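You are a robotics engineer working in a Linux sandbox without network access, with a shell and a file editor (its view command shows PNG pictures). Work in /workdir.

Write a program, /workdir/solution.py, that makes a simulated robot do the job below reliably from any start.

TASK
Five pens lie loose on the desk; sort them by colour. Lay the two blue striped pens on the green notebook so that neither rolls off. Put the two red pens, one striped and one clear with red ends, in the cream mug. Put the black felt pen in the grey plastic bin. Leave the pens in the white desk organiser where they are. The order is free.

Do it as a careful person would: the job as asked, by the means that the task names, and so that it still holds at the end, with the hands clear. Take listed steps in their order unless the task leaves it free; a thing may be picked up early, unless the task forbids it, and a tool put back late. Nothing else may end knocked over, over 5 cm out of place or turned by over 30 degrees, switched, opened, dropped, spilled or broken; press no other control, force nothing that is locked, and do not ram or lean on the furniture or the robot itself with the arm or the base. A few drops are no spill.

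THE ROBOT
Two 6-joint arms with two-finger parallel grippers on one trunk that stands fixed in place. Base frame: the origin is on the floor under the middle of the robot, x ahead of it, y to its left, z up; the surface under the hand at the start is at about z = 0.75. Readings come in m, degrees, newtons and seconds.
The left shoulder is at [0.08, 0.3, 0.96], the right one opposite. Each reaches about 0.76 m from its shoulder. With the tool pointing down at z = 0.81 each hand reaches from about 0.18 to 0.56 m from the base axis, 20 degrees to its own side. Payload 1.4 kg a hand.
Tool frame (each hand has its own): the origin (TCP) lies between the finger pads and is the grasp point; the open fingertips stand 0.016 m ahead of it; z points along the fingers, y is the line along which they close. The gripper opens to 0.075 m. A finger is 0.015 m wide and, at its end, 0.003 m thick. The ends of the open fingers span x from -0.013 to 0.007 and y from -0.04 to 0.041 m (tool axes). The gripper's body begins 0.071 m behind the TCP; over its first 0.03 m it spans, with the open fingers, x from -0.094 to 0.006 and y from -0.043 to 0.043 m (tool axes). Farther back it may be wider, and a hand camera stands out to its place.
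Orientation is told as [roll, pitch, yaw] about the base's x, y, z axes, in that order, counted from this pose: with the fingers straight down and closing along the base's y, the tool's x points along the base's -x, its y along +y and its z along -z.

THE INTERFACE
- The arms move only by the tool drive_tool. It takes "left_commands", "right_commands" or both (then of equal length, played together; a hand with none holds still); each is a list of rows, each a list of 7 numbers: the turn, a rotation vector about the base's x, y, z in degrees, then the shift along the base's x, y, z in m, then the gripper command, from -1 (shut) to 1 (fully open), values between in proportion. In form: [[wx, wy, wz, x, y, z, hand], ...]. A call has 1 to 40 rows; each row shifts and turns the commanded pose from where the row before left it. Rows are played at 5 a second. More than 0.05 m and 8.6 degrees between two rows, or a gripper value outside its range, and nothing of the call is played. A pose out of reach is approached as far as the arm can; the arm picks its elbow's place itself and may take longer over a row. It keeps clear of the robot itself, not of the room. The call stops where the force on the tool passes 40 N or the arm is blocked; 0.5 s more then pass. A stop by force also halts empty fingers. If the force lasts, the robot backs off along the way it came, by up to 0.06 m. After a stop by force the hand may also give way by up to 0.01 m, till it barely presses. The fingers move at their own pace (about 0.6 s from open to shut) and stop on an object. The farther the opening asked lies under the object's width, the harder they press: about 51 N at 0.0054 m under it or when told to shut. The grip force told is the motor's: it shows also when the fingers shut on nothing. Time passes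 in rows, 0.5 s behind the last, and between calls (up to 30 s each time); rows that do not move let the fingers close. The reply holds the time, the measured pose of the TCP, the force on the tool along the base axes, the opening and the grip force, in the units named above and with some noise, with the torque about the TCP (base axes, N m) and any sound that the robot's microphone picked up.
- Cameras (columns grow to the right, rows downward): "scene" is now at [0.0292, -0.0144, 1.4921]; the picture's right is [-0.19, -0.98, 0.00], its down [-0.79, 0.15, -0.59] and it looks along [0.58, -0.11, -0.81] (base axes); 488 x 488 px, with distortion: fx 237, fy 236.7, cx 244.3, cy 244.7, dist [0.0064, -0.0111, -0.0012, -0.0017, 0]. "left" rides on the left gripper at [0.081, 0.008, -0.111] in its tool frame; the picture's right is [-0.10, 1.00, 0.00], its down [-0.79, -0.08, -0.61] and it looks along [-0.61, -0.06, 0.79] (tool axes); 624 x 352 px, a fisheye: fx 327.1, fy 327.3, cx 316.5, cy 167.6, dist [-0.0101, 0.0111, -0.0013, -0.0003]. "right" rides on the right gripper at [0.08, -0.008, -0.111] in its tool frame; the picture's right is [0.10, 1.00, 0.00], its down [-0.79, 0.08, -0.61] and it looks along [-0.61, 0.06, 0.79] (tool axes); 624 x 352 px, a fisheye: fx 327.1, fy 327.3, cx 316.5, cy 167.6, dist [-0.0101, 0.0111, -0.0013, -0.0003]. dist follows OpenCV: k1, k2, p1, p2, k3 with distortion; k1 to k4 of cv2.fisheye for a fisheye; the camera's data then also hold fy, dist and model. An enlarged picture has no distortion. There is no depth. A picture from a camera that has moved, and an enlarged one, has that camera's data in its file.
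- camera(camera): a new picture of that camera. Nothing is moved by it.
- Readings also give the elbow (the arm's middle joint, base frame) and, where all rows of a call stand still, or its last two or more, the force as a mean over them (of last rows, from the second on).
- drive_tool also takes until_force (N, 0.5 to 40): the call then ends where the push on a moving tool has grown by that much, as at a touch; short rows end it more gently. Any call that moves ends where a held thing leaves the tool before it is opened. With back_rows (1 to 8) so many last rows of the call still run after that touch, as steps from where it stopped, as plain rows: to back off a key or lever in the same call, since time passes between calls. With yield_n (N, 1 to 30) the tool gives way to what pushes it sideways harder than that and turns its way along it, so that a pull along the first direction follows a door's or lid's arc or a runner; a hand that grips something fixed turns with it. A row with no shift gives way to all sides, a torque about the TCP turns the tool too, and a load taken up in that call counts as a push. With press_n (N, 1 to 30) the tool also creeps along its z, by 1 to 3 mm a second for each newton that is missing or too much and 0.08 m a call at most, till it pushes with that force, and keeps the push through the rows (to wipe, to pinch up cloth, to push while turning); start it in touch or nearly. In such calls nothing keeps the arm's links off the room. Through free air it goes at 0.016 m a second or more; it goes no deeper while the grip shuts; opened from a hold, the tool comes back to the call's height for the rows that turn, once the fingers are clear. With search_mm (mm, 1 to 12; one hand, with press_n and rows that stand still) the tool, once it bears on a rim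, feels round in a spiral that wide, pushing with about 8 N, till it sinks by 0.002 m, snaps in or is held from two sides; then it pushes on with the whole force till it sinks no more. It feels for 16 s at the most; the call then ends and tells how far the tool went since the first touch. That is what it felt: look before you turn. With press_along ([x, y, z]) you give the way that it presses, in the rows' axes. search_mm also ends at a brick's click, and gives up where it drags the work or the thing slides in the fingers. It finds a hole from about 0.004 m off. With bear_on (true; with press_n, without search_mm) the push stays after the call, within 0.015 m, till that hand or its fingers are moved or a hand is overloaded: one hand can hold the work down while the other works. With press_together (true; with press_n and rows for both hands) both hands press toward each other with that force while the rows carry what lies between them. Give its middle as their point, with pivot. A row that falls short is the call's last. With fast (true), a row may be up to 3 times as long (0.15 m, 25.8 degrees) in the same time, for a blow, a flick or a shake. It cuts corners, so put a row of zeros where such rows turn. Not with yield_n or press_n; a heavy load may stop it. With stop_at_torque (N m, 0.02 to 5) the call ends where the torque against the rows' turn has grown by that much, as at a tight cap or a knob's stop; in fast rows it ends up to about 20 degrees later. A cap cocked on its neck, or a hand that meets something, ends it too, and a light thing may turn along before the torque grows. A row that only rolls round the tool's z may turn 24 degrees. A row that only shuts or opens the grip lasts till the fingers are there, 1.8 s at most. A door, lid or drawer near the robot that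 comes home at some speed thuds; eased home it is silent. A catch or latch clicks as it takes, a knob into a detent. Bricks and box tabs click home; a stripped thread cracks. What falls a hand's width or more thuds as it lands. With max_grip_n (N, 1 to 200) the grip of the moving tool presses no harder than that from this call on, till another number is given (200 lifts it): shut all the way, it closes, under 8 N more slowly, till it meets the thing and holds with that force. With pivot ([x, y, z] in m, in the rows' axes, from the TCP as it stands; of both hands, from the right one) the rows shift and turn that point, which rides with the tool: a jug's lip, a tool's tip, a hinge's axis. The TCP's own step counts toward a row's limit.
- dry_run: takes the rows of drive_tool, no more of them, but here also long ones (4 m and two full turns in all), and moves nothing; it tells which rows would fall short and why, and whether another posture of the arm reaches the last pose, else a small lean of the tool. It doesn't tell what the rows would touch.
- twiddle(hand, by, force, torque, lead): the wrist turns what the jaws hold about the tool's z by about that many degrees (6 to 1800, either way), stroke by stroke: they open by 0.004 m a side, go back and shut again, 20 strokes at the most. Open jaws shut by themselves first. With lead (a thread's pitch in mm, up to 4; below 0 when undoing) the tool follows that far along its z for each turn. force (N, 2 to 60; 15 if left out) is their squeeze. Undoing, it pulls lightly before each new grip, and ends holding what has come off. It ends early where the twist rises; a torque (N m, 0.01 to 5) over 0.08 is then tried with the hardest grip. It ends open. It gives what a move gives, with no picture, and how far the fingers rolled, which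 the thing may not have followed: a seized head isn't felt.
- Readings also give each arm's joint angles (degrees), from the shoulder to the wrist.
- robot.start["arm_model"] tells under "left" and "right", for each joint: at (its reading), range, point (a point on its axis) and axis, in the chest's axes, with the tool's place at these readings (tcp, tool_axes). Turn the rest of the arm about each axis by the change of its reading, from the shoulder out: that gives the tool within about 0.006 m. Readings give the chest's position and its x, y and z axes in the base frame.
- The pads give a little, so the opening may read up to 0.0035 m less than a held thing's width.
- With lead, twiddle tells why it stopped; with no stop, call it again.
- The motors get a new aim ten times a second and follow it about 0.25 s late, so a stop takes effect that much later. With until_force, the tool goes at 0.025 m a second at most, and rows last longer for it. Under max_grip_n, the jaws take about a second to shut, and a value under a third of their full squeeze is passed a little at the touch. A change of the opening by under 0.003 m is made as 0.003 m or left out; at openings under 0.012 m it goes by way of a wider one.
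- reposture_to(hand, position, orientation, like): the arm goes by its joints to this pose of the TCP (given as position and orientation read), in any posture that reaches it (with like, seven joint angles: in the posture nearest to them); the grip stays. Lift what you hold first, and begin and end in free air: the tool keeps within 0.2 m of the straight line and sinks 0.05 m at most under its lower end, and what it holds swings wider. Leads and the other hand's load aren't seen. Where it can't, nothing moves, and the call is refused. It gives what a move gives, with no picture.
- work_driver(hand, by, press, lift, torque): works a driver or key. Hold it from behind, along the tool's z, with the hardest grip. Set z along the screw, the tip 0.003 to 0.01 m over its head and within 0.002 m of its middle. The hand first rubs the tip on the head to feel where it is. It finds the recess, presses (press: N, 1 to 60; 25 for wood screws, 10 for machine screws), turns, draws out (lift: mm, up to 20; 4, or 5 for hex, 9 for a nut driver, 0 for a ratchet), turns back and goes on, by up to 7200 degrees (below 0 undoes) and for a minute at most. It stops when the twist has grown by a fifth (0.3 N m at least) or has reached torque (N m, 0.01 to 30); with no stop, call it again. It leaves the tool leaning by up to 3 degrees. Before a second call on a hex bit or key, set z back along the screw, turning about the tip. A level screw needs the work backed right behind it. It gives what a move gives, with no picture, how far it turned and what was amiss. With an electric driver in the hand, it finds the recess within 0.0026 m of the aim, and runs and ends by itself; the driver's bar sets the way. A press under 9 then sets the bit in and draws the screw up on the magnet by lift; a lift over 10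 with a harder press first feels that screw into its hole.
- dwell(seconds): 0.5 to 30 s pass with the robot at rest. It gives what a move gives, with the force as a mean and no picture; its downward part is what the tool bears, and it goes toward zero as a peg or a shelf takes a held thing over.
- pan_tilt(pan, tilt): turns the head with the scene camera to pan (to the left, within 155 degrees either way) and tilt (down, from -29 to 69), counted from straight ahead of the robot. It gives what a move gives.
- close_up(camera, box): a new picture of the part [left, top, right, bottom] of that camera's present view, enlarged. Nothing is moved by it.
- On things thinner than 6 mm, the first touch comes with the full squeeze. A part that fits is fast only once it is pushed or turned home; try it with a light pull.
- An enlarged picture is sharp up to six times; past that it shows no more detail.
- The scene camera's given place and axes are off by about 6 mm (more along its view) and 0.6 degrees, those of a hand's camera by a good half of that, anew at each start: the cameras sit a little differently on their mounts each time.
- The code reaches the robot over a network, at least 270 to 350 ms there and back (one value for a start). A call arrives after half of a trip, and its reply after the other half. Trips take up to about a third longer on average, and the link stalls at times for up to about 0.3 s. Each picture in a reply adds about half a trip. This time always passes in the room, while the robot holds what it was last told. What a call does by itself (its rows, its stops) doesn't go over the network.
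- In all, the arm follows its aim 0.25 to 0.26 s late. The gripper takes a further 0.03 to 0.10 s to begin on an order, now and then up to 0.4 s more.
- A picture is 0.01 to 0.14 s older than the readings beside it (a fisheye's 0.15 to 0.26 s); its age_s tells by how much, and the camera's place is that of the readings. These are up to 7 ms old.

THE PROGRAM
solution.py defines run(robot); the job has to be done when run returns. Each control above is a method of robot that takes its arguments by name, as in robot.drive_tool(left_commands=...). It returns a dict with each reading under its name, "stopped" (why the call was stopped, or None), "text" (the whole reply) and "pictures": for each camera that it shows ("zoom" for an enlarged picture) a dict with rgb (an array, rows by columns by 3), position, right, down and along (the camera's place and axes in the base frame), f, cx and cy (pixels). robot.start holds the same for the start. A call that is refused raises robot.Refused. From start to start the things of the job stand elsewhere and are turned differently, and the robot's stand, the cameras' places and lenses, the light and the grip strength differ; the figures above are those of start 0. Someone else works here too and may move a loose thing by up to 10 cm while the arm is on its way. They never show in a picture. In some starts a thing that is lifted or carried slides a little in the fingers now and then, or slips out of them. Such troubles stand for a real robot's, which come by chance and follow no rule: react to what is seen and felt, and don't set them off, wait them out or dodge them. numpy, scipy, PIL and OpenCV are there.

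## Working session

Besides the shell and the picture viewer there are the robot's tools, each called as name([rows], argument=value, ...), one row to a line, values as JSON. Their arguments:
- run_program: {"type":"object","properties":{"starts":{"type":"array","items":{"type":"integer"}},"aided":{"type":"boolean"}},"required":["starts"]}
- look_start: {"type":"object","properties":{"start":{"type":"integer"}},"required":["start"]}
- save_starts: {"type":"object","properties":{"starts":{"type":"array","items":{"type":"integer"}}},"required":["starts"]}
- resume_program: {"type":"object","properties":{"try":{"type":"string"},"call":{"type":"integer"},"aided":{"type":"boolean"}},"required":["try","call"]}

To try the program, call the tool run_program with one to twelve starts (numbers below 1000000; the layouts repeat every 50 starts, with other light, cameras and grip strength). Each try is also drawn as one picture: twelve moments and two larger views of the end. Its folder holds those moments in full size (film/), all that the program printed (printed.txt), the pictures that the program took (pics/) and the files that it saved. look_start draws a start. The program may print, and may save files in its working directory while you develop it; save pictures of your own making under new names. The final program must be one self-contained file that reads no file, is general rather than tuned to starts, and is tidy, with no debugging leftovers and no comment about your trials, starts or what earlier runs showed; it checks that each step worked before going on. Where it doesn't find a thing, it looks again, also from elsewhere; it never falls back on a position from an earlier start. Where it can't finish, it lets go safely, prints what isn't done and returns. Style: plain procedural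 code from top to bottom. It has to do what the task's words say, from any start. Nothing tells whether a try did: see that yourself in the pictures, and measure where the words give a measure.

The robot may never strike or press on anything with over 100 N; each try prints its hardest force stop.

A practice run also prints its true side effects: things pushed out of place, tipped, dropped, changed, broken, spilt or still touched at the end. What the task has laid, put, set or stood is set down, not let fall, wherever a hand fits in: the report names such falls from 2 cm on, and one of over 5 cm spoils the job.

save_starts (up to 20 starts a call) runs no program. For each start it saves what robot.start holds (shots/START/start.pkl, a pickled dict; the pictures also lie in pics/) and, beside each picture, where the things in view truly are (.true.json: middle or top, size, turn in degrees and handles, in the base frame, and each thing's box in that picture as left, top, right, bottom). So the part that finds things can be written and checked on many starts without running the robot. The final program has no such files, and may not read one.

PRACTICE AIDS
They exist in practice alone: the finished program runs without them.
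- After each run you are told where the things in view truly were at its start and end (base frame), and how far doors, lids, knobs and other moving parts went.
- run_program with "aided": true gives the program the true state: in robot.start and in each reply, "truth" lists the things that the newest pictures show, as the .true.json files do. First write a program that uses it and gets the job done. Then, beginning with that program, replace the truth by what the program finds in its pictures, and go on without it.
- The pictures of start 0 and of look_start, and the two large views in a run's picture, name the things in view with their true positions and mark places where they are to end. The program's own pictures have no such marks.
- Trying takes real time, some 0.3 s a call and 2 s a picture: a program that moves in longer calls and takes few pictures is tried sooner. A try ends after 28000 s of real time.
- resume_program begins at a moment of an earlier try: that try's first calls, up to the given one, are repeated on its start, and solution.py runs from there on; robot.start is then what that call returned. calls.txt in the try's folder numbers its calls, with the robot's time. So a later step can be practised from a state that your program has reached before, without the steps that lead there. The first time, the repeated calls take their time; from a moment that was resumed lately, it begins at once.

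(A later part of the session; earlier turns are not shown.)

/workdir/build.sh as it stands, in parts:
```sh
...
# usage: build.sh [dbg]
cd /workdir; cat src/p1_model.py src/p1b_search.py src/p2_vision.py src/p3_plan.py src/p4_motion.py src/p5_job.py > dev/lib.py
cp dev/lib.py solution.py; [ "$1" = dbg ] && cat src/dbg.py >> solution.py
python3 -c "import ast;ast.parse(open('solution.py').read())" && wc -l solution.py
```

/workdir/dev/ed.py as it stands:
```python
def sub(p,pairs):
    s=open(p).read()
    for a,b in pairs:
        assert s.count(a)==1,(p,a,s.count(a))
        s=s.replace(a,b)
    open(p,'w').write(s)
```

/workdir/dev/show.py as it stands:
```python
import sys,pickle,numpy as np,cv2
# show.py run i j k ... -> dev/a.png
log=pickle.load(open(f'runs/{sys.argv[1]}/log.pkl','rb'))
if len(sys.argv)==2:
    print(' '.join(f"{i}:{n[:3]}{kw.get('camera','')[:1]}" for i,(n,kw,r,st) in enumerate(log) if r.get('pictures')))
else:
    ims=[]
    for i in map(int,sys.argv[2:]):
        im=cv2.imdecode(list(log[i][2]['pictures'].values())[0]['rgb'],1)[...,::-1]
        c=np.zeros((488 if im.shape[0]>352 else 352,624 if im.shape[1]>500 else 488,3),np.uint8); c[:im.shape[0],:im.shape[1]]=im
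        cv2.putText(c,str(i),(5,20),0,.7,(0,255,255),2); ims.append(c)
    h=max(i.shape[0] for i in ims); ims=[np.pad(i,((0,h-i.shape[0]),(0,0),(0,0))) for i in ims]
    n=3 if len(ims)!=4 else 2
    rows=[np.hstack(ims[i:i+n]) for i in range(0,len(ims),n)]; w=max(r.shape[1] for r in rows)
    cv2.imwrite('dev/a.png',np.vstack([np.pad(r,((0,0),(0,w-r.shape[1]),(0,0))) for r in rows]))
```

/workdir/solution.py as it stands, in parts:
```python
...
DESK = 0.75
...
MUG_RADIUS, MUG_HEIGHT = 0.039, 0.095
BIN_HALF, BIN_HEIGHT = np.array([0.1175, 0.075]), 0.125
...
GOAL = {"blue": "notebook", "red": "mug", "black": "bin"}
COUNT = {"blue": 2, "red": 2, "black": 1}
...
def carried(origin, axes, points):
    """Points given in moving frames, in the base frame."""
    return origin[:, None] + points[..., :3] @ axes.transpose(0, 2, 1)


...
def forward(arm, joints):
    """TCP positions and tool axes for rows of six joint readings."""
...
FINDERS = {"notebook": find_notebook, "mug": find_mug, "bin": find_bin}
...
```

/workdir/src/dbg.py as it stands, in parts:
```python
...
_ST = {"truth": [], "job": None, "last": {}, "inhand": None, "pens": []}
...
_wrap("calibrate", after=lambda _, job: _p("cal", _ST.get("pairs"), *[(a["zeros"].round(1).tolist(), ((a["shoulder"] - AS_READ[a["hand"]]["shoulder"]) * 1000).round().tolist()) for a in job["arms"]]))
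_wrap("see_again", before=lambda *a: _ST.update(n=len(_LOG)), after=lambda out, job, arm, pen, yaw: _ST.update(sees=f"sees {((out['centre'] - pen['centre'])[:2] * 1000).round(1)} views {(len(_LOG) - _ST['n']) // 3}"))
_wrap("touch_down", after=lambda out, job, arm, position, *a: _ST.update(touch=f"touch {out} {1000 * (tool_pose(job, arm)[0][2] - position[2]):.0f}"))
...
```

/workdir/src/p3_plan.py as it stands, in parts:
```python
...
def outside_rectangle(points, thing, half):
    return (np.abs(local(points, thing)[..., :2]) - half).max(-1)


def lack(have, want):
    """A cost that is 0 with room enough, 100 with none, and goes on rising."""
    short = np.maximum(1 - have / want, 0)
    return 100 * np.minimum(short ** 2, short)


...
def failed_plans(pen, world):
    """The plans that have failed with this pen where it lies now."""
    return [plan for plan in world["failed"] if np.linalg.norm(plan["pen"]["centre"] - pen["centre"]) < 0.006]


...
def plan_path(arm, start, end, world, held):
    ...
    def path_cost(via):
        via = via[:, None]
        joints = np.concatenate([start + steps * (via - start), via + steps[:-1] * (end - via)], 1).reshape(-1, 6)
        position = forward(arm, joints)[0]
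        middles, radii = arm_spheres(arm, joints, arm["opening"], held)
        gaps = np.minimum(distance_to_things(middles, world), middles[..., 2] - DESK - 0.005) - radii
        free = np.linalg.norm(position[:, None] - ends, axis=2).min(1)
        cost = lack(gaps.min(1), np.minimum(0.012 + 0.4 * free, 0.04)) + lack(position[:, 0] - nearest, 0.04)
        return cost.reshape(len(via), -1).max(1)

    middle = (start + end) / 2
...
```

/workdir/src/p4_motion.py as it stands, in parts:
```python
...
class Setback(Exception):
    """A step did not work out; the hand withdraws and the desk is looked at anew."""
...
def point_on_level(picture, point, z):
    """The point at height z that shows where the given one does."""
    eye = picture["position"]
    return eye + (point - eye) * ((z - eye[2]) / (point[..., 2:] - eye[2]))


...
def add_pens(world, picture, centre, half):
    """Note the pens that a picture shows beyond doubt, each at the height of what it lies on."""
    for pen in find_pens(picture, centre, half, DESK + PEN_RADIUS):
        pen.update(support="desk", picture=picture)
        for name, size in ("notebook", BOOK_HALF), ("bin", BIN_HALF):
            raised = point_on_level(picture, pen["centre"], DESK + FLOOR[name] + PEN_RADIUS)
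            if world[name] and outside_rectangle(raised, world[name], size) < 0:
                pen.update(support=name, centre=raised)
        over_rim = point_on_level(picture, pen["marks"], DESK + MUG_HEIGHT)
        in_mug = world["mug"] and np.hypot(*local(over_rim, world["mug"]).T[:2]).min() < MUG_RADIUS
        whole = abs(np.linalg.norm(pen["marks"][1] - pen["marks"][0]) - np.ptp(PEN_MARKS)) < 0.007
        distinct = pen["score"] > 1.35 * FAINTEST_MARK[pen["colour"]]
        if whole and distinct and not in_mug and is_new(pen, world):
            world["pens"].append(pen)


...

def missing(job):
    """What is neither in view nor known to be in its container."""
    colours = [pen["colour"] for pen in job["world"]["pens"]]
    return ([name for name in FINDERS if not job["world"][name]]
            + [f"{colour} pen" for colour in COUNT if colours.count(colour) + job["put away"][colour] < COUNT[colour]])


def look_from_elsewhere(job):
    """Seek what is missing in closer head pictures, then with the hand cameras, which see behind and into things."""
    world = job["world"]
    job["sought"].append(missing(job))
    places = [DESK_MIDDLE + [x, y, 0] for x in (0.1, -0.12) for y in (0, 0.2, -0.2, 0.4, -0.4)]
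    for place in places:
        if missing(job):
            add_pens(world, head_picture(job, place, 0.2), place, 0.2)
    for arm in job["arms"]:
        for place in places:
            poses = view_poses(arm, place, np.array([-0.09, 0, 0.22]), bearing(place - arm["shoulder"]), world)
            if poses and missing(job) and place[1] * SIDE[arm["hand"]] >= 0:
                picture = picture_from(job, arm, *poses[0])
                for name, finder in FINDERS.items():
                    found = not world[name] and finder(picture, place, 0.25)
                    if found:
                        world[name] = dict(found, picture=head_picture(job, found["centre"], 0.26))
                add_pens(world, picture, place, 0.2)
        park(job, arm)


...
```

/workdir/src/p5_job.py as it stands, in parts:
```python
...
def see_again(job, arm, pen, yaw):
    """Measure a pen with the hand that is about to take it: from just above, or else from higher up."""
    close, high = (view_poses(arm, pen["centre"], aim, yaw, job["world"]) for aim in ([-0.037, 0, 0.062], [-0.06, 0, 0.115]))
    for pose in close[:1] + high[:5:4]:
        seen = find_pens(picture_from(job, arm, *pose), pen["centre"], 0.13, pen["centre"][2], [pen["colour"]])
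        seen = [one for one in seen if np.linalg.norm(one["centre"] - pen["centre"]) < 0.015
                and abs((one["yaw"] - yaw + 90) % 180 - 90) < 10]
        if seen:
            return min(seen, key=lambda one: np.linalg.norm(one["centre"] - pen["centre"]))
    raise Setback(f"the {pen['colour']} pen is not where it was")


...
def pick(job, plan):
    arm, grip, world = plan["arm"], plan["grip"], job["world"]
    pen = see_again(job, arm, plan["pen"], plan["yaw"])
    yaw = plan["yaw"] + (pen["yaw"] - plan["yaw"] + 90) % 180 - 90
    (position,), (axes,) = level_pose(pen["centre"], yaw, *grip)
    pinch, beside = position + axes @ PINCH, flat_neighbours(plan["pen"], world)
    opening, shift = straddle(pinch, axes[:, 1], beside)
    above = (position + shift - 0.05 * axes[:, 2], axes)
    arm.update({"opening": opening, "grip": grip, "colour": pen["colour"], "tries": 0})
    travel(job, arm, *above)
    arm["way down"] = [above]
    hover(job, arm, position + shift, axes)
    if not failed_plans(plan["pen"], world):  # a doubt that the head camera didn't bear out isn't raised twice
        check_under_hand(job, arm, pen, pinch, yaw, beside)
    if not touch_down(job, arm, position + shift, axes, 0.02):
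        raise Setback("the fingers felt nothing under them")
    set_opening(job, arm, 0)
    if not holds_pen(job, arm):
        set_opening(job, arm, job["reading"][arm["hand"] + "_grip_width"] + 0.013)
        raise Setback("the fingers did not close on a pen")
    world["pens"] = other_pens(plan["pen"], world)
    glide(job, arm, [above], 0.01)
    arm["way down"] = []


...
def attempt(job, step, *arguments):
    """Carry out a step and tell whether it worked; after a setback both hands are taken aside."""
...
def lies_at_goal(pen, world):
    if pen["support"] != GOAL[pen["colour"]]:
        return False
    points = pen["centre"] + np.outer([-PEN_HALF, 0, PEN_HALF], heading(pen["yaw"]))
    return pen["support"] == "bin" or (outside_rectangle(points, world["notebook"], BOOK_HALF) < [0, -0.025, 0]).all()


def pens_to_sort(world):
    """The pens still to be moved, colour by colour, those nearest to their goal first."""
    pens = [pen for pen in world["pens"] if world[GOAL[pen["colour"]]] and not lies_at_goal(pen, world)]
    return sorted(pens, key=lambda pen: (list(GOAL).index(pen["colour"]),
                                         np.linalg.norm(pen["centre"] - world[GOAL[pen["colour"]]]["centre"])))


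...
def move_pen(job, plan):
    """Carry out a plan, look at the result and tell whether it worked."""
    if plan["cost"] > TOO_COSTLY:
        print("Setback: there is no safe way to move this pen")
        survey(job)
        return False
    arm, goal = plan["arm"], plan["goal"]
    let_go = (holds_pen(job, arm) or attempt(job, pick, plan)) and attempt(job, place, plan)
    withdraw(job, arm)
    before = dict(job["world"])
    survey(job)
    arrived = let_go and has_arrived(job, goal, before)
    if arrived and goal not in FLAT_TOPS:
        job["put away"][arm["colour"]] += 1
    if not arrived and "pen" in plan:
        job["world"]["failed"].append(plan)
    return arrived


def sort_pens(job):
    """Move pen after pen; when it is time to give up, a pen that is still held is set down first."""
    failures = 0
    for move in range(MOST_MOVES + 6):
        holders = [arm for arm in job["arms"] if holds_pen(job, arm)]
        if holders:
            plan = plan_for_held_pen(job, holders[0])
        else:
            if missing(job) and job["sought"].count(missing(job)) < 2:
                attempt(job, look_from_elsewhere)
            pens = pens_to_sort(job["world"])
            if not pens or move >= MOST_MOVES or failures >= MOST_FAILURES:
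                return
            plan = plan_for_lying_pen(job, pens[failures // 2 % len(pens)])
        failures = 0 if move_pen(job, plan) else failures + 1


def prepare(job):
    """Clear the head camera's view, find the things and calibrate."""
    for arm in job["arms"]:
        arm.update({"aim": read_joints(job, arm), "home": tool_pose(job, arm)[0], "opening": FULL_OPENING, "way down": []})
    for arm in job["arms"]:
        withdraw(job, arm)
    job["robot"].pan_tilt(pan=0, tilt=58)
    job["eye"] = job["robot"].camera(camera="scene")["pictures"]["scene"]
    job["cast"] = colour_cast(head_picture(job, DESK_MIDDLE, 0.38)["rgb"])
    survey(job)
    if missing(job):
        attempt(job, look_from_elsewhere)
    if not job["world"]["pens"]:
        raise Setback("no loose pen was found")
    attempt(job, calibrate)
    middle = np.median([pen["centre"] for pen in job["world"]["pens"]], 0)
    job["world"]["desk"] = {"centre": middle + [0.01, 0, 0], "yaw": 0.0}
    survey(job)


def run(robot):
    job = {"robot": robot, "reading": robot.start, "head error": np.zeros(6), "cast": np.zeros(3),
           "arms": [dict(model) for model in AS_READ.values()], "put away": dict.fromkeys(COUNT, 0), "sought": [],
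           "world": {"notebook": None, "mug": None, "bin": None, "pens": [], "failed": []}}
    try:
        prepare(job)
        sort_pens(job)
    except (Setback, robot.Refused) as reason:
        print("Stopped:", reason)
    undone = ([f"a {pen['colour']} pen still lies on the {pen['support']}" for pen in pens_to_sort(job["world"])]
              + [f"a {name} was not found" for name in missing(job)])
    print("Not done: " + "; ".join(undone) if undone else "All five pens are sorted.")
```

run_program(starts=[55,59,60,64,65,66], aided=true)

```text
start 55: the program ran to its end; ended at 1114 s after 562 calls; force stops 0; side effects: none; picture: runs/017_start55/film.png
truly, at the start (base frame, m): clear gel pen middle [0.367, 0.15, 0.754], turned -90.0 degrees; mug middle [0.549, 0.226, 0.797], turned 61.0 degrees; striped ballpoint pen middle [0.367, 0.09, 0.754], turned -90.0 degrees; felt pen middle [0.367, 0.03, 0.754], turned -90.0 degrees; parts bin middle [0.6, 0.03, 0.812], turned -90.0 degrees; striped ballpoint pen middle [0.367, -0.03, 0.754], turned -90.0 degrees; notebook middle [0.4, -0.232, 0.756], turned -111.0 degrees; striped ballpoint pen middle [0.367, -0.09, 0.754], turned -90.0 degrees; new sealing strip middle [0.55, -0.3, 0.754], turned -90.0 degrees; new sealing strip length middle [0.55, -0.342, 0.753], turned to 0.0 degrees (shut 0.0, open 50.0); new sealing strip length middle [0.55, -0.258, 0.753], turned to 0.0 degrees (shut 0.0, open 50.0); new sealing strip length middle [0.55, -0.384, 0.753], turned to -0.0 degrees (shut 0.0, open 50.0); new sealing strip length middle [0.55, -0.216, 0.753], turned to -0.0 degrees (shut 0.0, open 50.0); new sealing strip length middle [0.55, -0.426, 0.753], turned to -0.0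 degrees (shut 0.0, open 50.0); new sealing strip length middle [0.55, -0.174, 0.753], turned to -0.0 degrees (shut 0.0, open 50.0); steel screw dish middle [0.612, -0.215, 0.76], turned -90.0 degrees
truly, at the end (base frame, m): clear gel pen middle [0.561, 0.218, 0.826], turned -93.0 degrees; mug middle [0.549, 0.226, 0.797], turned 61.0 degrees; striped ballpoint pen middle [0.538, 0.199, 0.817], turned -57.0 degrees; felt pen middle [0.574, 0.022, 0.758], turned 88.0 degrees; parts bin middle [0.6, 0.03, 0.812], turned -90.0 degrees; striped ballpoint pen middle [0.401, -0.214, 0.767], turned -114.0 degrees; notebook middle [0.4, -0.232, 0.756], turned -111.0 degrees; striped ballpoint pen middle [0.389, -0.254, 0.767], turned 66.0 degrees; new sealing strip length middle [0.55, -0.426, 0.753], turned to -0.0 degrees (shut 0.0, open 50.0); new foam gasket middle [0.552, -0.63, 0.753], turned -90.0 degrees; new sealing strip length middle [0.55, -0.384, 0.753], turned to -0.0 degrees (shut 0.0, open 50.0); new sealing strip length middle [0.55, -0.342, 0.753], turned to 0.0 degrees (shut 0.0, open 50.0); round mouse mat middle [0.617, 0.618, 0.751], turned -90.0 degrees; new sealing strip middle [0.55, -0.3, 0.754], turned -90.0 degrees; pink mouse middle [0.629, 0.655, 0.769], turned -8.0 degrees; pink mouse left button middle [0.62, 0.689, 0.774], slid to -0.0 (shut 0.0, open 0.001)
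truly, parts that move: new sealing strip length turns from 0 (shut) to 50 (open) degrees: 0 at the start, 0 to 0 on the way, 0 at the end; new sealing strip length turns from 0 (shut) to 50 (open) degrees: 0 at the start, 0 to 0 on the way, 0 at the end; new sealing strip length turns from 0 (shut) to 50 (open) degrees: -0 at the start, -0 to -0 on the way, -0 at the end; new sealing strip length turns from 0 (shut) to 50 (open) degrees: -0 at the start, -0 to -0 on the way, -0 at the end; new sealing strip length turns from 0 (shut) to 50 (open) degrees: -0 at the start, -0 to -0 on the way, -0 at the end; new sealing strip length turns from 0 (shut) to 50 (open) degrees: -0 at the start, -0 to -0 on the way, -0 at the end; pink mouse rear side button slides from 0 (shut) to 1 (open) mm: -0 at the start, -0 to -0 on the way, -0 at the end; pink mouse front side button slides from 0 (shut) to 1 (open) mm: -0 at the start, -0 to -0 on the way, -0 at the end
Setback: dropped
Setback: the red pen is no longer under the hand
Setback: dropped
Setback: dropped
Setback: there is no safe way to move this pen
Setback: dropped
Setback: there is no safe way to move this pen
Setback: there is no safe way to move this pen
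Setback: there is no safe way to move this pen
Setback: there is no safe way to move this pen
Setback: there is no safe way to move this pen
Setback: there is no safe way to move this pen
Setback: there is no safe way to move this pen
Setback: there is no safe way to move this pen
Setback: there is no safe way to move this pen
Setback: there is no safe way to move this pen
Not done: a red pen still lies on the desk

start 59: the program ran to its end; ended at 938 s after 449 calls; force stops 0; side effects: none; picture: runs/017_start59/film.png
truly, at the start (base frame, m): clear gel pen middle [0.367, 0.1, 0.754], turned -90.0 degrees; mug middle [0.579, 0.222, 0.797], turned -15.0 degrees; striped ballpoint pen middle [0.367, 0.04, 0.754], turned -90.0 degrees; felt pen middle [0.367, -0.02, 0.754], turned -90.0 degrees; parts bin middle [0.568, -0.046, 0.812], turned 170.0 degrees; striped ballpoint pen middle [0.367, -0.08, 0.754], turned -90.0 degrees; notebook middle [0.398, -0.387, 0.756], turned 29.0 degrees; striped ballpoint pen middle [0.367, -0.14, 0.754], turned -90.0 degrees; new sealing strip length middle [0.55, -0.308, 0.753], turned to 0.0 degrees (shut 0.0, open 50.0); new sealing strip length middle [0.55, -0.266, 0.753], turned to -0.0 degrees (shut 0.0, open 50.0); new sealing strip middle [0.55, -0.35, 0.754], turned -90.0 degrees; new sealing strip length middle [0.55, -0.224, 0.753], turned to -0.0 degrees (shut 0.0, open 50.0); new sealing strip length middle [0.55, -0.392, 0.753], turned to 0.0 degrees (shut 0.0, open 50.0); new sealing strip length middle [0.55, -0.434, 0.753], turned to -0.0 degrees (shut 0.0, open 50.0); steel screw dish middle [0.612, -0.265, 0.76], turned -90.0 degrees; new sealing strip length middle [0.55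, -0.476, 0.753], turned to -0.0 degrees (shut 0.0, open 50.0)
truly, at the end (base frame, m): clear gel pen middle [0.563, 0.236, 0.817], turned -97.0 degrees; mug middle [0.579, 0.222, 0.797], turned -14.0 degrees; striped ballpoint pen middle [0.585, 0.236, 0.828], turned -102.0 degrees; felt pen middle [0.575, -0.024, 0.758], turned -28.0 degrees; parts bin middle [0.567, -0.046, 0.812], turned 170.0 degrees; striped ballpoint pen middle [0.414, -0.376, 0.767], turned -148.0 degrees; notebook middle [0.398, -0.387, 0.756], turned 29.0 degrees; striped ballpoint pen middle [0.378, -0.4, 0.767], turned -147.0 degrees; new sealing strip length middle [0.55, -0.476, 0.753], turned to -0.0 degrees (shut 0.0, open 50.0); new sealing strip length middle [0.55, -0.434, 0.753], turned to -0.0 degrees (shut 0.0, open 50.0); new sealing strip length middle [0.55, -0.392, 0.753], turned to 0.0 degrees (shut 0.0, open 50.0); new foam gasket middle [0.552, -0.68, 0.753], turned -90.0 degrees; new sealing strip middle [0.55, -0.35, 0.754], turned -90.0 degrees; new sealing strip length middle [0.55, -0.308, 0.753], turned to 0.0 degrees (shut 0.0, open 50.0); round mouse mat middle [0.617, 0.568, 0.751], turned -90.0 degrees; pink mouse left button middle [0.62, 0.639, 0.774], slid to -0.0 (shut 0.0, open 0.001)
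truly, parts that move: new sealing strip length turns from 0 (shut) to 50 (open) degrees: 0 at the start, 0 to 0 on the way, 0 at the end; new sealing strip length turns from 0 (shut) to 50 (open) degrees: -0 at the start, -0 to -0 on the way, -0 at the end; new sealing strip length turns from 0 (shut) to 50 (open) degrees: -0 at the start, -0 to -0 on the way, -0 at the end; new sealing strip length turns from 0 (shut) to 50 (open) degrees: 0 at the start, 0 to 0 on the way, 0 at the end; new sealing strip length turns from 0 (shut) to 50 (open) degrees: -0 at the start, -0 to -0 on the way, -0 at the end; new sealing strip length turns from 0 (shut) to 50 (open) degrees: -0 at the start, -0 to -0 on the way, -0 at the end; pink mouse left button slides from 0 (shut) to 1 (open) mm: -0 at the start, -0 to -0 on the way, -0 at the end; pink mouse front side button slides from 0 (shut) to 1 (open) mm: -0 at the start, -0 to -0 on the way, -0 at the end
Setback: dropped
Setback: the blue pen is not where it was
Setback: dropped
Setback: dropped
Setback: dropped
All five pens are sorted.

start 60: the program ran to its end; ended at 883 s after 443 calls; force stops 0; side effects: none; picture: runs/017_start60/film.png
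truly, at the start (base frame, m): clear gel pen middle [0.367, 0.1, 0.754], turned -90.0 degrees; mug middle [0.592, 0.219, 0.797], turned -86.0 degrees; striped ballpoint pen middle [0.367, 0.04, 0.754], turned -90.0 degrees; felt pen middle [0.367, -0.02, 0.754], turned -90.0 degrees; parts bin middle [0.623, -0.086, 0.812], turned -120.0 degrees; striped ballpoint pen middle [0.367, -0.08, 0.754], turned -90.0 degrees; notebook middle [0.384, -0.441, 0.756], turned 88.0 degrees; striped ballpoint pen middle [0.367, -0.14, 0.754], turned -90.0 degrees; new sealing strip length middle [0.55, -0.308, 0.753], turned to 0.0 degrees (shut 0.0, open 50.0); new sealing strip length middle [0.55, -0.266, 0.753], turned to -0.0 degrees (shut 0.0, open 50.0); new sealing strip middle [0.55, -0.35, 0.754], turned -90.0 degrees; new sealing strip length middle [0.55, -0.224, 0.753], turned to -0.0 degrees (shut 0.0, open 50.0); new sealing strip length middle [0.55, -0.392, 0.753], turned to 0.0 degrees (shut 0.0, open 50.0); new sealing strip length middle [0.55, -0.434, 0.753], turned to -0.0 degrees (shut 0.0, open 50.0); steel screw dish middle [0.612, -0.265, 0.76], turned -90.0 degrees; new sealing strip length middle [0.55, -0.476, 0.753], turned to -0.0 degrees (shut 0.0, open 50.0)
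truly, at the end (base frame, m): clear gel pen middle [0.611, 0.244, 0.825], turned 100.0 degrees; mug middle [0.592, 0.219, 0.797], turned -86.0 degrees; striped ballpoint pen middle [0.599, 0.246, 0.819], turned -79.0 degrees; felt pen middle [0.608, -0.063, 0.758], turned -110.0 degrees; parts bin middle [0.622, -0.086, 0.813], turned -120.0 degrees; striped ballpoint pen middle [0.385, -0.458, 0.767], turned -89.0 degrees; notebook middle [0.384, -0.441, 0.756], turned 88.0 degrees; striped ballpoint pen middle [0.386, -0.416, 0.767], turned -88.0 degrees; new sealing strip length middle [0.55, -0.476, 0.753], turned to -0.0 degrees (shut 0.0, open 50.0); new sealing strip length middle [0.55, -0.434, 0.753], turned to -0.0 degrees (shut 0.0, open 50.0); new sealing strip length middle [0.55, -0.392, 0.753], turned to 0.0 degrees (shut 0.0, open 50.0); new foam gasket middle [0.552, -0.68, 0.753], turned -90.0 degrees; new sealing strip middle [0.55, -0.35, 0.754], turned -90.0 degrees; new sealing strip length middle [0.55, -0.308, 0.753], turned to 0.0 degrees (shut 0.0, open 50.0); round mouse mat middle [0.617, 0.568, 0.751], turned -90.0 degrees; pink mouse left button middle [0.62, 0.639, 0.774], slid to -0.0 (shut 0.0, open 0.001)
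truly, parts that move: new sealing strip length turns from 0 (shut) to 50 (open) degrees: 0 at the start, 0 to 0 on the way, 0 at the end; new sealing strip length turns from 0 (shut) to 50 (open) degrees: -0 at the start, -0 to -0 on the way, -0 at the end; new sealing strip length turns from 0 (shut) to 50 (open) degrees: -0 at the start, -0 to -0 on the way, -0 at the end; new sealing strip length turns from 0 (shut) to 50 (open) degrees: 0 at the start, 0 to 0 on the way, 0 at the end; new sealing strip length turns from 0 (shut) to 50 (open) degrees: -0 at the start, -0 to -0 on the way, -0 at the end; new sealing strip length turns from 0 (shut) to 50 (open) degrees: -0 at the start, -0 to -0 on the way, -0 at the end; pink mouse left button slides from 0 (shut) to 1 (open) mm: -0 at the start, -0 to -0 on the way, -0 at the end; rubber sealing strip length turns from 0 (shut) to 50 (open) degrees: 0 at the start, 0 to 0 on the way, 0 at the end
Setback: dropped
Setback: the blue pen is no longer under the hand
Setback: dropped
Setback: dropped
Setback: dropped
All five pens are sorted.

start 64: the program ran to its end; ended at 951 s after 451 calls; force stops 0; side effects: none; picture: runs/017_start64/film.png
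truly, at the start (base frame, m): clear gel pen middle [0.417, 0.15, 0.754], turned -90.0 degrees; mug middle [0.603, 0.196, 0.797], turned 3.0 degrees; striped ballpoint pen middle [0.417, 0.09, 0.754], turned -90.0 degrees; felt pen middle [0.417, 0.03, 0.754], turned -90.0 degrees; parts bin middle [0.62, -0.021, 0.812], turned -6.0 degrees; striped ballpoint pen middle [0.417, -0.03, 0.754], turned -90.0 degrees; notebook middle [0.444, -0.307, 0.756], turned -64.0 degrees; striped ballpoint pen middle [0.417, -0.09, 0.754], turned -90.0 degrees; new sealing strip middle [0.6, -0.3, 0.754], turned -90.0 degrees; new sealing strip length middle [0.6, -0.258, 0.753], turned to 0.0 degrees (shut 0.0, open 50.0); new sealing strip length middle [0.6, -0.342, 0.753], turned to 0.0 degrees (shut 0.0, open 50.0); new sealing strip length middle [0.6, -0.216, 0.753], turned to -0.0 degrees (shut 0.0, open 50.0); new sealing strip length middle [0.6, -0.384, 0.753], turned to -0.0 degrees (shut 0.0, open 50.0); new sealing strip length middle [0.6, -0.174, 0.753], turned to -0.0 degrees (shut 0.0, open 50.0); new sealing strip length middle [0.6, -0.426, 0.753], turned to -0.0 degrees (shut 0.0, open 50.0); steel screw dish middle [0.662, -0.215, 0.76], turned -90.0 degrees
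truly, at the end (base frame, m): clear gel pen middle [0.583, 0.171, 0.827], turned -62.0 degrees; mug middle [0.603, 0.196, 0.797], turned 3.0 degrees; striped ballpoint pen middle [0.593, 0.187, 0.817], turned -100.0 degrees; felt pen middle [0.645, -0.057, 0.758], turned 157.0 degrees; parts bin middle [0.62, -0.021, 0.813], turned -6.0 degrees; striped ballpoint pen middle [0.451, -0.334, 0.767], turned -66.0 degrees; notebook middle [0.444, -0.307, 0.756], turned -64.0 degrees; striped ballpoint pen middle [0.437, -0.29, 0.767], turned -66.0 degrees; new sealing strip length middle [0.6, -0.426, 0.753], turned to -0.0 degrees (shut 0.0, open 50.0); new foam gasket middle [0.602, -0.63, 0.753], turned -90.0 degrees; new sealing strip length middle [0.6, -0.384, 0.753], turned to -0.0 degrees (shut 0.0, open 50.0); new sealing strip length middle [0.6, -0.342, 0.753], turned to 0.0 degrees (shut 0.0, open 50.0)
truly, parts that move: new sealing strip length turns from 0 (shut) to 50 (open) degrees: 0 at the start, 0 to 0 on the way, 0 at the end; new sealing strip length turns from 0 (shut) to 50 (open) degrees: 0 at the start, 0 to 0 on the way, 0 at the end; new sealing strip length turns from 0 (shut) to 50 (open) degrees: -0 at the start, -0 to -0 on the way, -0 at the end; new sealing strip length turns from 0 (shut) to 50 (open) degrees: -0 at the start, -0 to -0 on the way, -0 at the end; new sealing strip length turns from 0 (shut) to 50 (open) degrees: -0 at the start, -0 to -0 on the way, -0 at the end; new sealing strip length turns from 0 (shut) to 50 (open) degrees: -0 at the start, -0 to -0 on the way, -0 at the end; rubber sealing strip length turns from 0 (shut) to 50 (open) degrees: 0.2 at the start, 0.2 to 0.2 on the way, 0.2 at the end; sealer lid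 turns from 0 (shut) to 93 (open) degrees: 93 at the start, 93 to 93 on the way, 93 at the end
Setback: dropped
Setback: dropped
Setback: dropped
Setback: dropped
Setback: the black pen is not where it was
All five pens are sorted.

start 65: the program ran to its end; ended at 825 s after 408 calls; force stops 0; side effects: none; picture: runs/017_start65/film.png
truly, at the start (base frame, m): clear gel pen middle [0.367, 0.1, 0.754], turned -90.0 degrees; mug middle [0.654, 0.164, 0.797], turned 85.0 degrees; striped ballpoint pen middle [0.367, 0.04, 0.754], turned -90.0 degrees; felt pen middle [0.367, -0.02, 0.754], turned -90.0 degrees; parts bin middle [0.594, -0.061, 0.812], turned 77.0 degrees; striped ballpoint pen middle [0.367, -0.08, 0.754], turned -90.0 degrees; notebook middle [0.416, -0.296, 0.756], turned -167.0 degrees; striped ballpoint pen middle [0.367, -0.14, 0.754], turned -90.0 degrees; new sealing strip length middle [0.55, -0.308, 0.753], turned to 0.0 degrees (shut 0.0, open 50.0); new sealing strip length middle [0.55, -0.266, 0.753], turned to -0.0 degrees (shut 0.0, open 50.0); new sealing strip middle [0.55, -0.35, 0.754], turned -90.0 degrees; new sealing strip length middle [0.55, -0.224, 0.753], turned to -0.0 degrees (shut 0.0, open 50.0); new sealing strip length middle [0.55, -0.392, 0.753], turned to 0.0 degrees (shut 0.0, open 50.0); new sealing strip length middle [0.55, -0.434, 0.753], turned to -0.0 degrees (shut 0.0, open 50.0); steel screw dish middle [0.612, -0.265, 0.76], turned -90.0 degrees; new sealing strip length middle [0.55, -0.476, 0.753], turned to -0.0 degrees (shut 0.0, open 50.0)
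truly, at the end (base frame, m): clear gel pen middle [0.64, -0.068, 0.758], turned -160.0 degrees; mug middle [0.654, 0.164, 0.797], turned 85.0 degrees; striped ballpoint pen middle [0.672, 0.138, 0.825], turned -95.0 degrees; felt pen middle [0.618, -0.055, 0.764], turned 84.0 degrees; parts bin middle [0.594, -0.061, 0.812], turned 77.0 degrees; striped ballpoint pen middle [0.391, -0.296, 0.767], turned -157.0 degrees; notebook middle [0.416, -0.296, 0.756], turned -167.0 degrees; striped ballpoint pen middle [0.431, -0.282, 0.767], turned -156.0 degrees; new sealing strip length middle [0.55, -0.476, 0.753], turned to -0.0 degrees (shut 0.0, open 50.0); new sealing strip length middle [0.55, -0.434, 0.753], turned to -0.0 degrees (shut 0.0, open 50.0); new sealing strip length middle [0.55, -0.392, 0.753], turned to 0.0 degrees (shut 0.0, open 50.0); new foam gasket middle [0.552, -0.68, 0.753], turned -90.0 degrees; new sealing strip middle [0.55, -0.35, 0.754], turned -90.0 degrees; round mouse mat middle [0.617, 0.568, 0.751], turned -90.0 degrees; new sealing strip length middle [0.55, -0.308, 0.753], turned to 0.0 degrees (shut 0.0, open 50.0); pink mouse left button middle [0.62, 0.639, 0.774], slid to -0.0 (shut 0.0, open 0.001)
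truly, parts that move: new sealing strip length turns from 0 (shut) to 50 (open) degrees: 0 at the start, 0 to 0 on the way, 0 at the end; new sealing strip length turns from 0 (shut) to 50 (open) degrees: -0 at the start, -0 to -0 on the way, -0 at the end; new sealing strip length turns from 0 (shut) to 50 (open) degrees: -0 at the start, -0 to -0 on the way, -0 at the end; new sealing strip length turns from 0 (shut) to 50 (open) degrees: 0 at the start, 0 to 0 on the way, 0 at the end; new sealing strip length turns from 0 (shut) to 50 (open) degrees: -0 at the start, -0 to -0 on the way, -0 at the end; new sealing strip length turns from 0 (shut) to 50 (open) degrees: -0 at the start, -0 to -0 on the way, -0 at the end; pink mouse left button slides from 0 (shut) to 1 (open) mm: -0 at the start, -0 to -0 on the way, -0 at the end; pink mouse rear side button slides from 0 (shut) to 1 (open) mm: -0 at the start, -0 to -0 on the way, -0 at the end
Setback: dropped
Setback: the blue pen is not where it was
Setback: dropped
Setback: dropped
Setback: there is no safe way to move this pen
Setback: dropped
Not done: a red pen was not found

start 66: the program ran to its end; ended at 894 s after 424 calls; force stops 0; side effects: pen was dropped, not set down; felt pen was let fall 18 cm into its place; striped ballpoint pen was let fall 2 cm into its place; picture: runs/017_start66/film.png
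truly, at the start (base frame, m): clear gel pen middle [0.417, 0.15, 0.754], turned -90.0 degrees; mug middle [0.604, 0.378, 0.797], turned 90.0 degrees; striped ballpoint pen middle [0.417, 0.09, 0.754], turned -90.0 degrees; felt pen middle [0.417, 0.03, 0.754], turned -90.0 degrees; parts bin middle [0.654, -0.035, 0.812], turned -78.0 degrees; striped ballpoint pen middle [0.417, -0.03, 0.754], turned -90.0 degrees; notebook middle [0.422, -0.27, 0.756], turned -100.0 degrees; striped ballpoint pen middle [0.417, -0.09, 0.754], turned -90.0 degrees; new sealing strip middle [0.6, -0.3, 0.754], turned -90.0 degrees; new sealing strip length middle [0.6, -0.258, 0.753], turned to 0.0 degrees (shut 0.0, open 50.0); new sealing strip length middle [0.6, -0.342, 0.753], turned to 0.0 degrees (shut 0.0, open 50.0); new sealing strip length middle [0.6, -0.216, 0.753], turned to -0.0 degrees (shut 0.0, open 50.0); new sealing strip length middle [0.6, -0.384, 0.753], turned to -0.0 degrees (shut 0.0, open 50.0); new sealing strip length middle [0.6, -0.426, 0.753], turned to -0.0 degrees (shut 0.0, open 50.0); steel screw dish middle [0.662, -0.215, 0.76], turned -90.0 degrees; power lead connector middle [0.71, -0.32, 0.755], turned 0.0 degrees
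truly, at the end (base frame, m): clear gel pen middle [0.603, 0.335, 0.826], turned 96.0 degrees; mug middle [0.604, 0.378, 0.797], turned 90.0 degrees; striped ballpoint pen middle [0.616, 0.377, 0.824], turned -103.0 degrees; felt pen middle [0.563, 0.031, 0.754], turned 98.0 degrees; parts bin middle [0.654, -0.035, 0.812], turned -78.0 degrees; striped ballpoint pen middle [0.426, -0.304, 0.767], turned -94.0 degrees; notebook middle [0.422, -0.27, 0.756], turned -100.0 degrees; striped ballpoint pen middle [0.425, -0.268, 0.767], turned -94.0 degrees; new sealing strip length middle [0.6, -0.426, 0.753], turned to -0.0 degrees (shut 0.0, open 50.0); new foam gasket middle [0.602, -0.63, 0.753], turned -90.0 degrees; new sealing strip length middle [0.6, -0.384, 0.753], turned to -0.0 degrees (shut 0.0, open 50.0); new sealing strip length middle [0.6, -0.342, 0.753], turned to 0.0 degrees (shut 0.0, open 50.0)
truly, parts that move: new sealing strip length turns from 0 (shut) to 50 (open) degrees: 0 at the start, 0 to 0 on the way, 0 at the end; new sealing strip length turns from 0 (shut) to 50 (open) degrees: 0 at the start, 0 to 0 on the way, 0 at the end; new sealing strip length turns from 0 (shut) to 50 (open) degrees: -0 at the start, -0 to -0 on the way, -0 at the end; new sealing strip length turns from 0 (shut) to 50 (open) degrees: -0 at the start, -0 to -0 on the way, -0 at the end; new sealing strip length turns from 0 (shut) to 50 (open) degrees: -0 at the start, -0 to -0 on the way, -0 at the end; new sealing strip length turns from 0 (shut) to 50 (open) degrees: -0 at the start, -0 to -0 on the way, -0 at the end; new sealing strip length turns from 0 (shut) to 50 (open) degrees: -0 at the start, -0 to -0 on the way, -0 at the end; rubber sealing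 strip length turns from 0 (shut) to 50 (open) degrees: -0 at the start, -0 to -0 on the way, -0 at the end
Setback: dropped
Setback: dropped
Setback: dropped
Setback: dropped
Setback: the black pen is not where it was
Setback: the black pen is not where it was
Not done: a black pen was not found
```

```bash
cd /workdir; grep -h survey runs/017_start55/dbg.txt | tail -1 | cut -c1-250; grep -A100 "plan black" runs/017_start66/dbg.txt | sed 's/ not \[.*bin \[[^]]*\]//' | cut -c1-200 | head -24; grep -h release runs/017_start66/dbg.txt | cut -c1-150;  grep -h "plan red" runs/017*/dbg.txt | cut -c1-120 | awk '{print $5,$6}' | sort | uniq -c | sort -k2 | tr '\n' ' '; python3 dev/show.py 017_start66 | tr ' ' '\n' | tail -70 | tr '\n' ' '; python3 dev/show.py 017_start55 | tr ' ' '\n' | tail -8 | tr '\n' ' '
```

```text
[561] survey t=977  not [-7. -3.] y180 0.94 mug [-2. -2.] y3 0.45 bin [-3. -2.] y-1 0.87 red/d(583,217,155,0.8) blu/n(385,-254,-25,0.7) blu/n(398,-214,-25,0.5)
[312] plan black bin right 0 [ 0.009 37.179] cost 2 com [ 0.634 -0.036  0.756] [27. 70. 50. 24. -7. -6.]
[330]    picked sees [-0.5 -0.8] views 1 touch True 4 err [-2. -0. -5.] tool [ 4. -0.  3.] tilt 89/89 z 0.777 foot 0.772 w 0.0074
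[331] !! DROP at 14 21 [0.547 0.033 0.939]
[333] Setback: dropped
[345] survey t=707  y0 0.83 blu/n(426,-266,-4,0.6) blu/n(428,-302,-4,0.6)
[345] !! not arrived
[345] !! elsewhere ['black pen']
[363] survey t=743  y0 0.83 blu/n(426,-266,-4,0.6) blu/n(428,-302,-4,0.6) bla/d(563,39,9,0.7)
[363] plan black bin right 9 [ 0.058 42.   ] cost 132 com [0.668 0.002 0.76 ] [26. 66. 55. 20.  5.  3.]
[372] Setback: the black pen is not where it was
[384] survey t=796  y0 0.83 blu/n(426,-266,-4,0.6) blu/n(428,-302,-4,0.6)
[384] !! not arrived
[384] !! elsewhere ['black pen']
[402] survey t=831  y0 0.83 blu/n(426,-266,-4,0.6) blu/n(428,-302,-4,0.6) bla/d(563,39,8,0.7)
[402] plan black bin right 8 [ 0.058 42.   ] cost 131 com [0.668 0.001 0.76 ] [26. 66. 55. 20.  5.  3.]
[411] Setback: the black pen is not where it was
[423] survey t=884  y0 0.83 blu/n(426,-266,-4,0.6) blu/n(428,-302,-4,0.6)
[423] !! not arrived
[423] Not done: a black pen was not found
[136]    release touch True 1 err [ 5.  3. -1.] tool [-5.  3.  1.] tilt 90/90 z 0.767 foot 0.763 w 0.0074
[254]    release touch True 1 err [ 3. -4. -0.] tool [-0. -4.  2.] tilt 168/11 z 0.829 foot 0.757 w 0.0074
[301]    release touch False -2 err [ 1. -8.  3.] tool [8. 3. 3.] tilt 11/12 z 0.829 foot 0.756 w 0.0067
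      3 left -1       1 left -24       1 left -3       1 left -45       1 left -5       9 left 0       1 left 11       1 left 23       1 left 3       1 left 33       1 left 5       1 left 9       1 right 1       1 right 179 258:clos 259:clos 260:clos 261:clos 262:clos 263:clos 264:clos 265:clos 266:clos 269:caml 274:caml 288:clos 305:clos 306:clos 307:clos 308:clos 309:clos 310:clos 311:clos 312:clos 315:camr 320:camr 340:clos 341:clos 342:clos 343:clos 344:clos 345:clos 346:clos 347:clos 348:clos 349:clos 350:clos 351:clos 352:clos 353:clos 354:clos 355:clos 358:caml 361:caml 366:camr 369:camr 372:camr 379:clos 380:clos 381:clos 382:clos 383:clos 384:clos 385:clos 386:clos 387:clos 388:clos 389:clos 390:clos 391:clos 392:clos 393:clos 394:clos 397:caml 400:caml 405:camr 408:camr 411:camr 418:clos 419:clos 420:clos 421:clos 422:clos 423:clos 554:clos 555:clos 556:clos 557:clos 558:clos 559:clos 560:clos 561:clos 
```

```bash
cd /workdir; python3 dev/show.py 017_start55 555; cp dev/a.png dev/b.png; python3 dev/show.py 017_start66 346 361 366 369; python3 -c "
import cv2,numpy as np
a=cv2.imread('dev/a.png');b=cv2.imread('dev/b.png');b=np.pad(b,((0,a.shape[0]-b.shape[0]),(0,0),(0,0)));cv2.imwrite('dev/a.png',np.hstack([a,b])[:850])"
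```

```text
(no output)
```

View /workdir/dev/a.png

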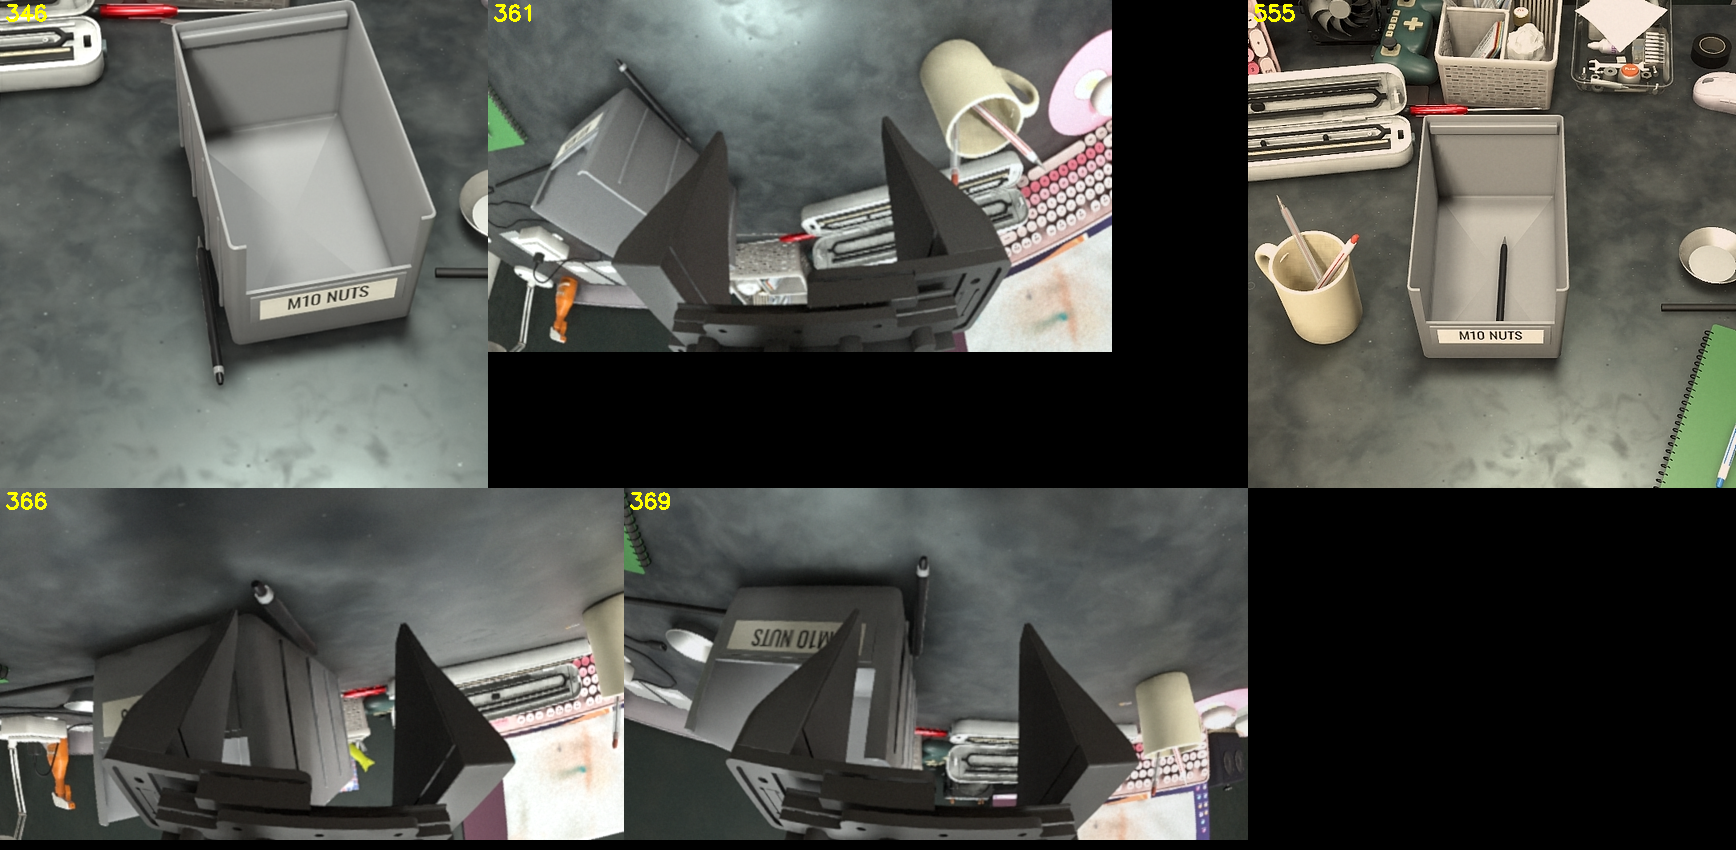

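```bash
cd /workdir; python3 - <<'E'
import sys; sys.path.insert(0,'dev')
from ed import sub
sub('src/p3_plan.py',[
('''        return cost.reshape(len(via), -1).max(1)
''','''        cost = cost.reshape(len(via), -1).max(1)
        if held is not None and world["bin"] and GOAL[arm["colour"]] != "bin":  # should it slip, it must not fall in
            pen = carried(position, axes, held).mean(1).reshape(len(via), -1, 3)
            cost += lack(outside_rectangle(pen, world["bin"], BIN_HALF).min(1), 0.04) / 10
        return cost
'''),
('        position = forward(arm, joints)[0]\n','        position, axes = forward(arm, joints)\n')])
sub('src/p4_motion.py',[
('point_on_level(picture, pen["marks"], DESK + MUG_HEIGHT)','point_on_level(picture, np.linspace(*pen["marks"], 9), DESK + MUG_HEIGHT)'),
('''def missing(job):
    """What is neither in view nor known to be in its container."""
    colours = [pen["colour"] for pen in job["world"]["pens"]]
    return ([name for name in FINDERS if not job["world"][name]]
            + [f"{colour} pen" for colour in COUNT if colours.count(colour) + job["put away"][colour] < COUNT[colour]])
''','''def missing(world):
    """What is neither in view nor known to be in its container."""
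    colours = [pen["colour"] for pen in world["pens"]] + world["put away"]
    return ([name for name in FINDERS if not world[name]]
            + [f"{colour} pen" for colour in COUNT if colours.count(colour) < COUNT[colour]])
'''),
('    job["sought"].append(missing(job))\n',''),
('        if missing(job):\n','        if missing(world):\n'),
('if poses and missing(job) and','if poses and missing(world) and')])
sub('src/p5_job.py',[
('''            return min(seen, key=lambda one: np.linalg.norm(one["centre"] - pen["centre"]))
    raise Setback(f"the {pen['colour']} pen is not where it was")
''','''            return min(seen, key=lambda one: np.linalg.norm(one["centre"] - pen["centre"]))
    return None
'''),
('''    pen = see_again(job, arm, plan["pen"], plan["yaw"])
''','''    confirmed = bool(failed_plans(plan["pen"], world))  # found again at the same place after a setback
    pen = see_again(job, arm, plan["pen"], plan["yaw"]) or (confirmed and plan["pen"])
    if not pen:
        raise Setback(f"the {plan['pen']['colour']} pen is not where it was")
'''),
('''    if not failed_plans(plan["pen"], world):  # a doubt that the head camera didn't bear out isn't raised twice
''','''    if not confirmed:
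'''),
('''    pens = [pen for pen in world["pens"] if world[GOAL[pen["colour"]]] and not lies_at_goal(pen, world)]
''','''    done = [pen["colour"] for pen in world["pens"] if lies_at_goal(pen, world)] + world["put away"]
    pens = [pen for pen in world["pens"] if world[GOAL[pen["colour"]]] and not lies_at_goal(pen, world)
            and done.count(pen["colour"]) < COUNT[pen["colour"]]]
'''),
('        job["put away"][arm["colour"]] += 1\n','        job["world"]["put away"].append(arm["colour"])\n'),
('''def sort_pens(job):
''','''def seek_missing(job):
    """Look from elsewhere for what is missing, unless that has been in vain twice."""
    world = job["world"]
    if missing(world) and job["sought in vain"].count(missing(world)) < 2:
        attempt(job, look_from_elsewhere)
        job["sought in vain"].append(missing(world))


def sort_pens(job):
'''),
('''            if missing(job) and job["sought"].count(missing(job)) < 2:
                attempt(job, look_from_elsewhere)
''','''            seek_missing(job)
'''),
('''    if missing(job):
        attempt(job, look_from_elsewhere)
    if not''','''    seek_missing(job)
    if not'''),
('''"put away": dict.fromkeys(COUNT, 0), "sought": [],
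           "world": {"notebook": None, "mug": None, "bin": None, "pens": [], "failed": []}}''','''"sought in vain": [],
           "world": {"notebook": None, "mug": None, "bin": None, "pens": [], "put away": [], "failed": []}}'''),
('for name in missing(job)])','for name in missing(job["world"])])')])
sub('src/dbg.py',[('missing(job))','missing(job["world"]))'),('after=lambda out, job, arm, pen, yaw: _ST.update(sees=f"sees {((out[\'centre\'] - pen[\'centre\'])[:2] * 1000).round(1)}','after=lambda out, job, arm, pen, yaw: _ST.update(sees=f"sees {out and ((out[\'centre\'] - pen[\'centre\'])[:2] * 1000).round(1)}')])
E
bash build.sh dbg; grep -n "missing(job)" solution.py; python3 -m pyflakes solution.py 2>&1 | head; cat > dev/sum.sh <<'E'
#!/bin/bash
# brief summary of dbg runs
for d in /workdir/runs/$1_*; do echo "== ${d##*_} $(grep -h '] cal' $d/dbg.txt | awk '{print $3}') costs $(grep -h '] plan' $d/dbg.txt | sed 's/.*plan \(...\)[a-zA-Z]* \(.\)[a-z]* \(.\).*cost \([0-9]*\).*/\1\2\3\4/' | tr '\n' ' ')"; grep -h '!!\|views [2-9]\|touch False\|sees None' $d/dbg.txt | grep -v 'not arrived\|!! force 1[0-9]' | cut -c1-170; done
E
chmod +x dev/sum.sh
```

```text
1462 solution.py
1280:def seek_missing(job):
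1296:            seek_missing(job)
1314:    seek_missing(job)
python3.13: No module named pyflakes
```

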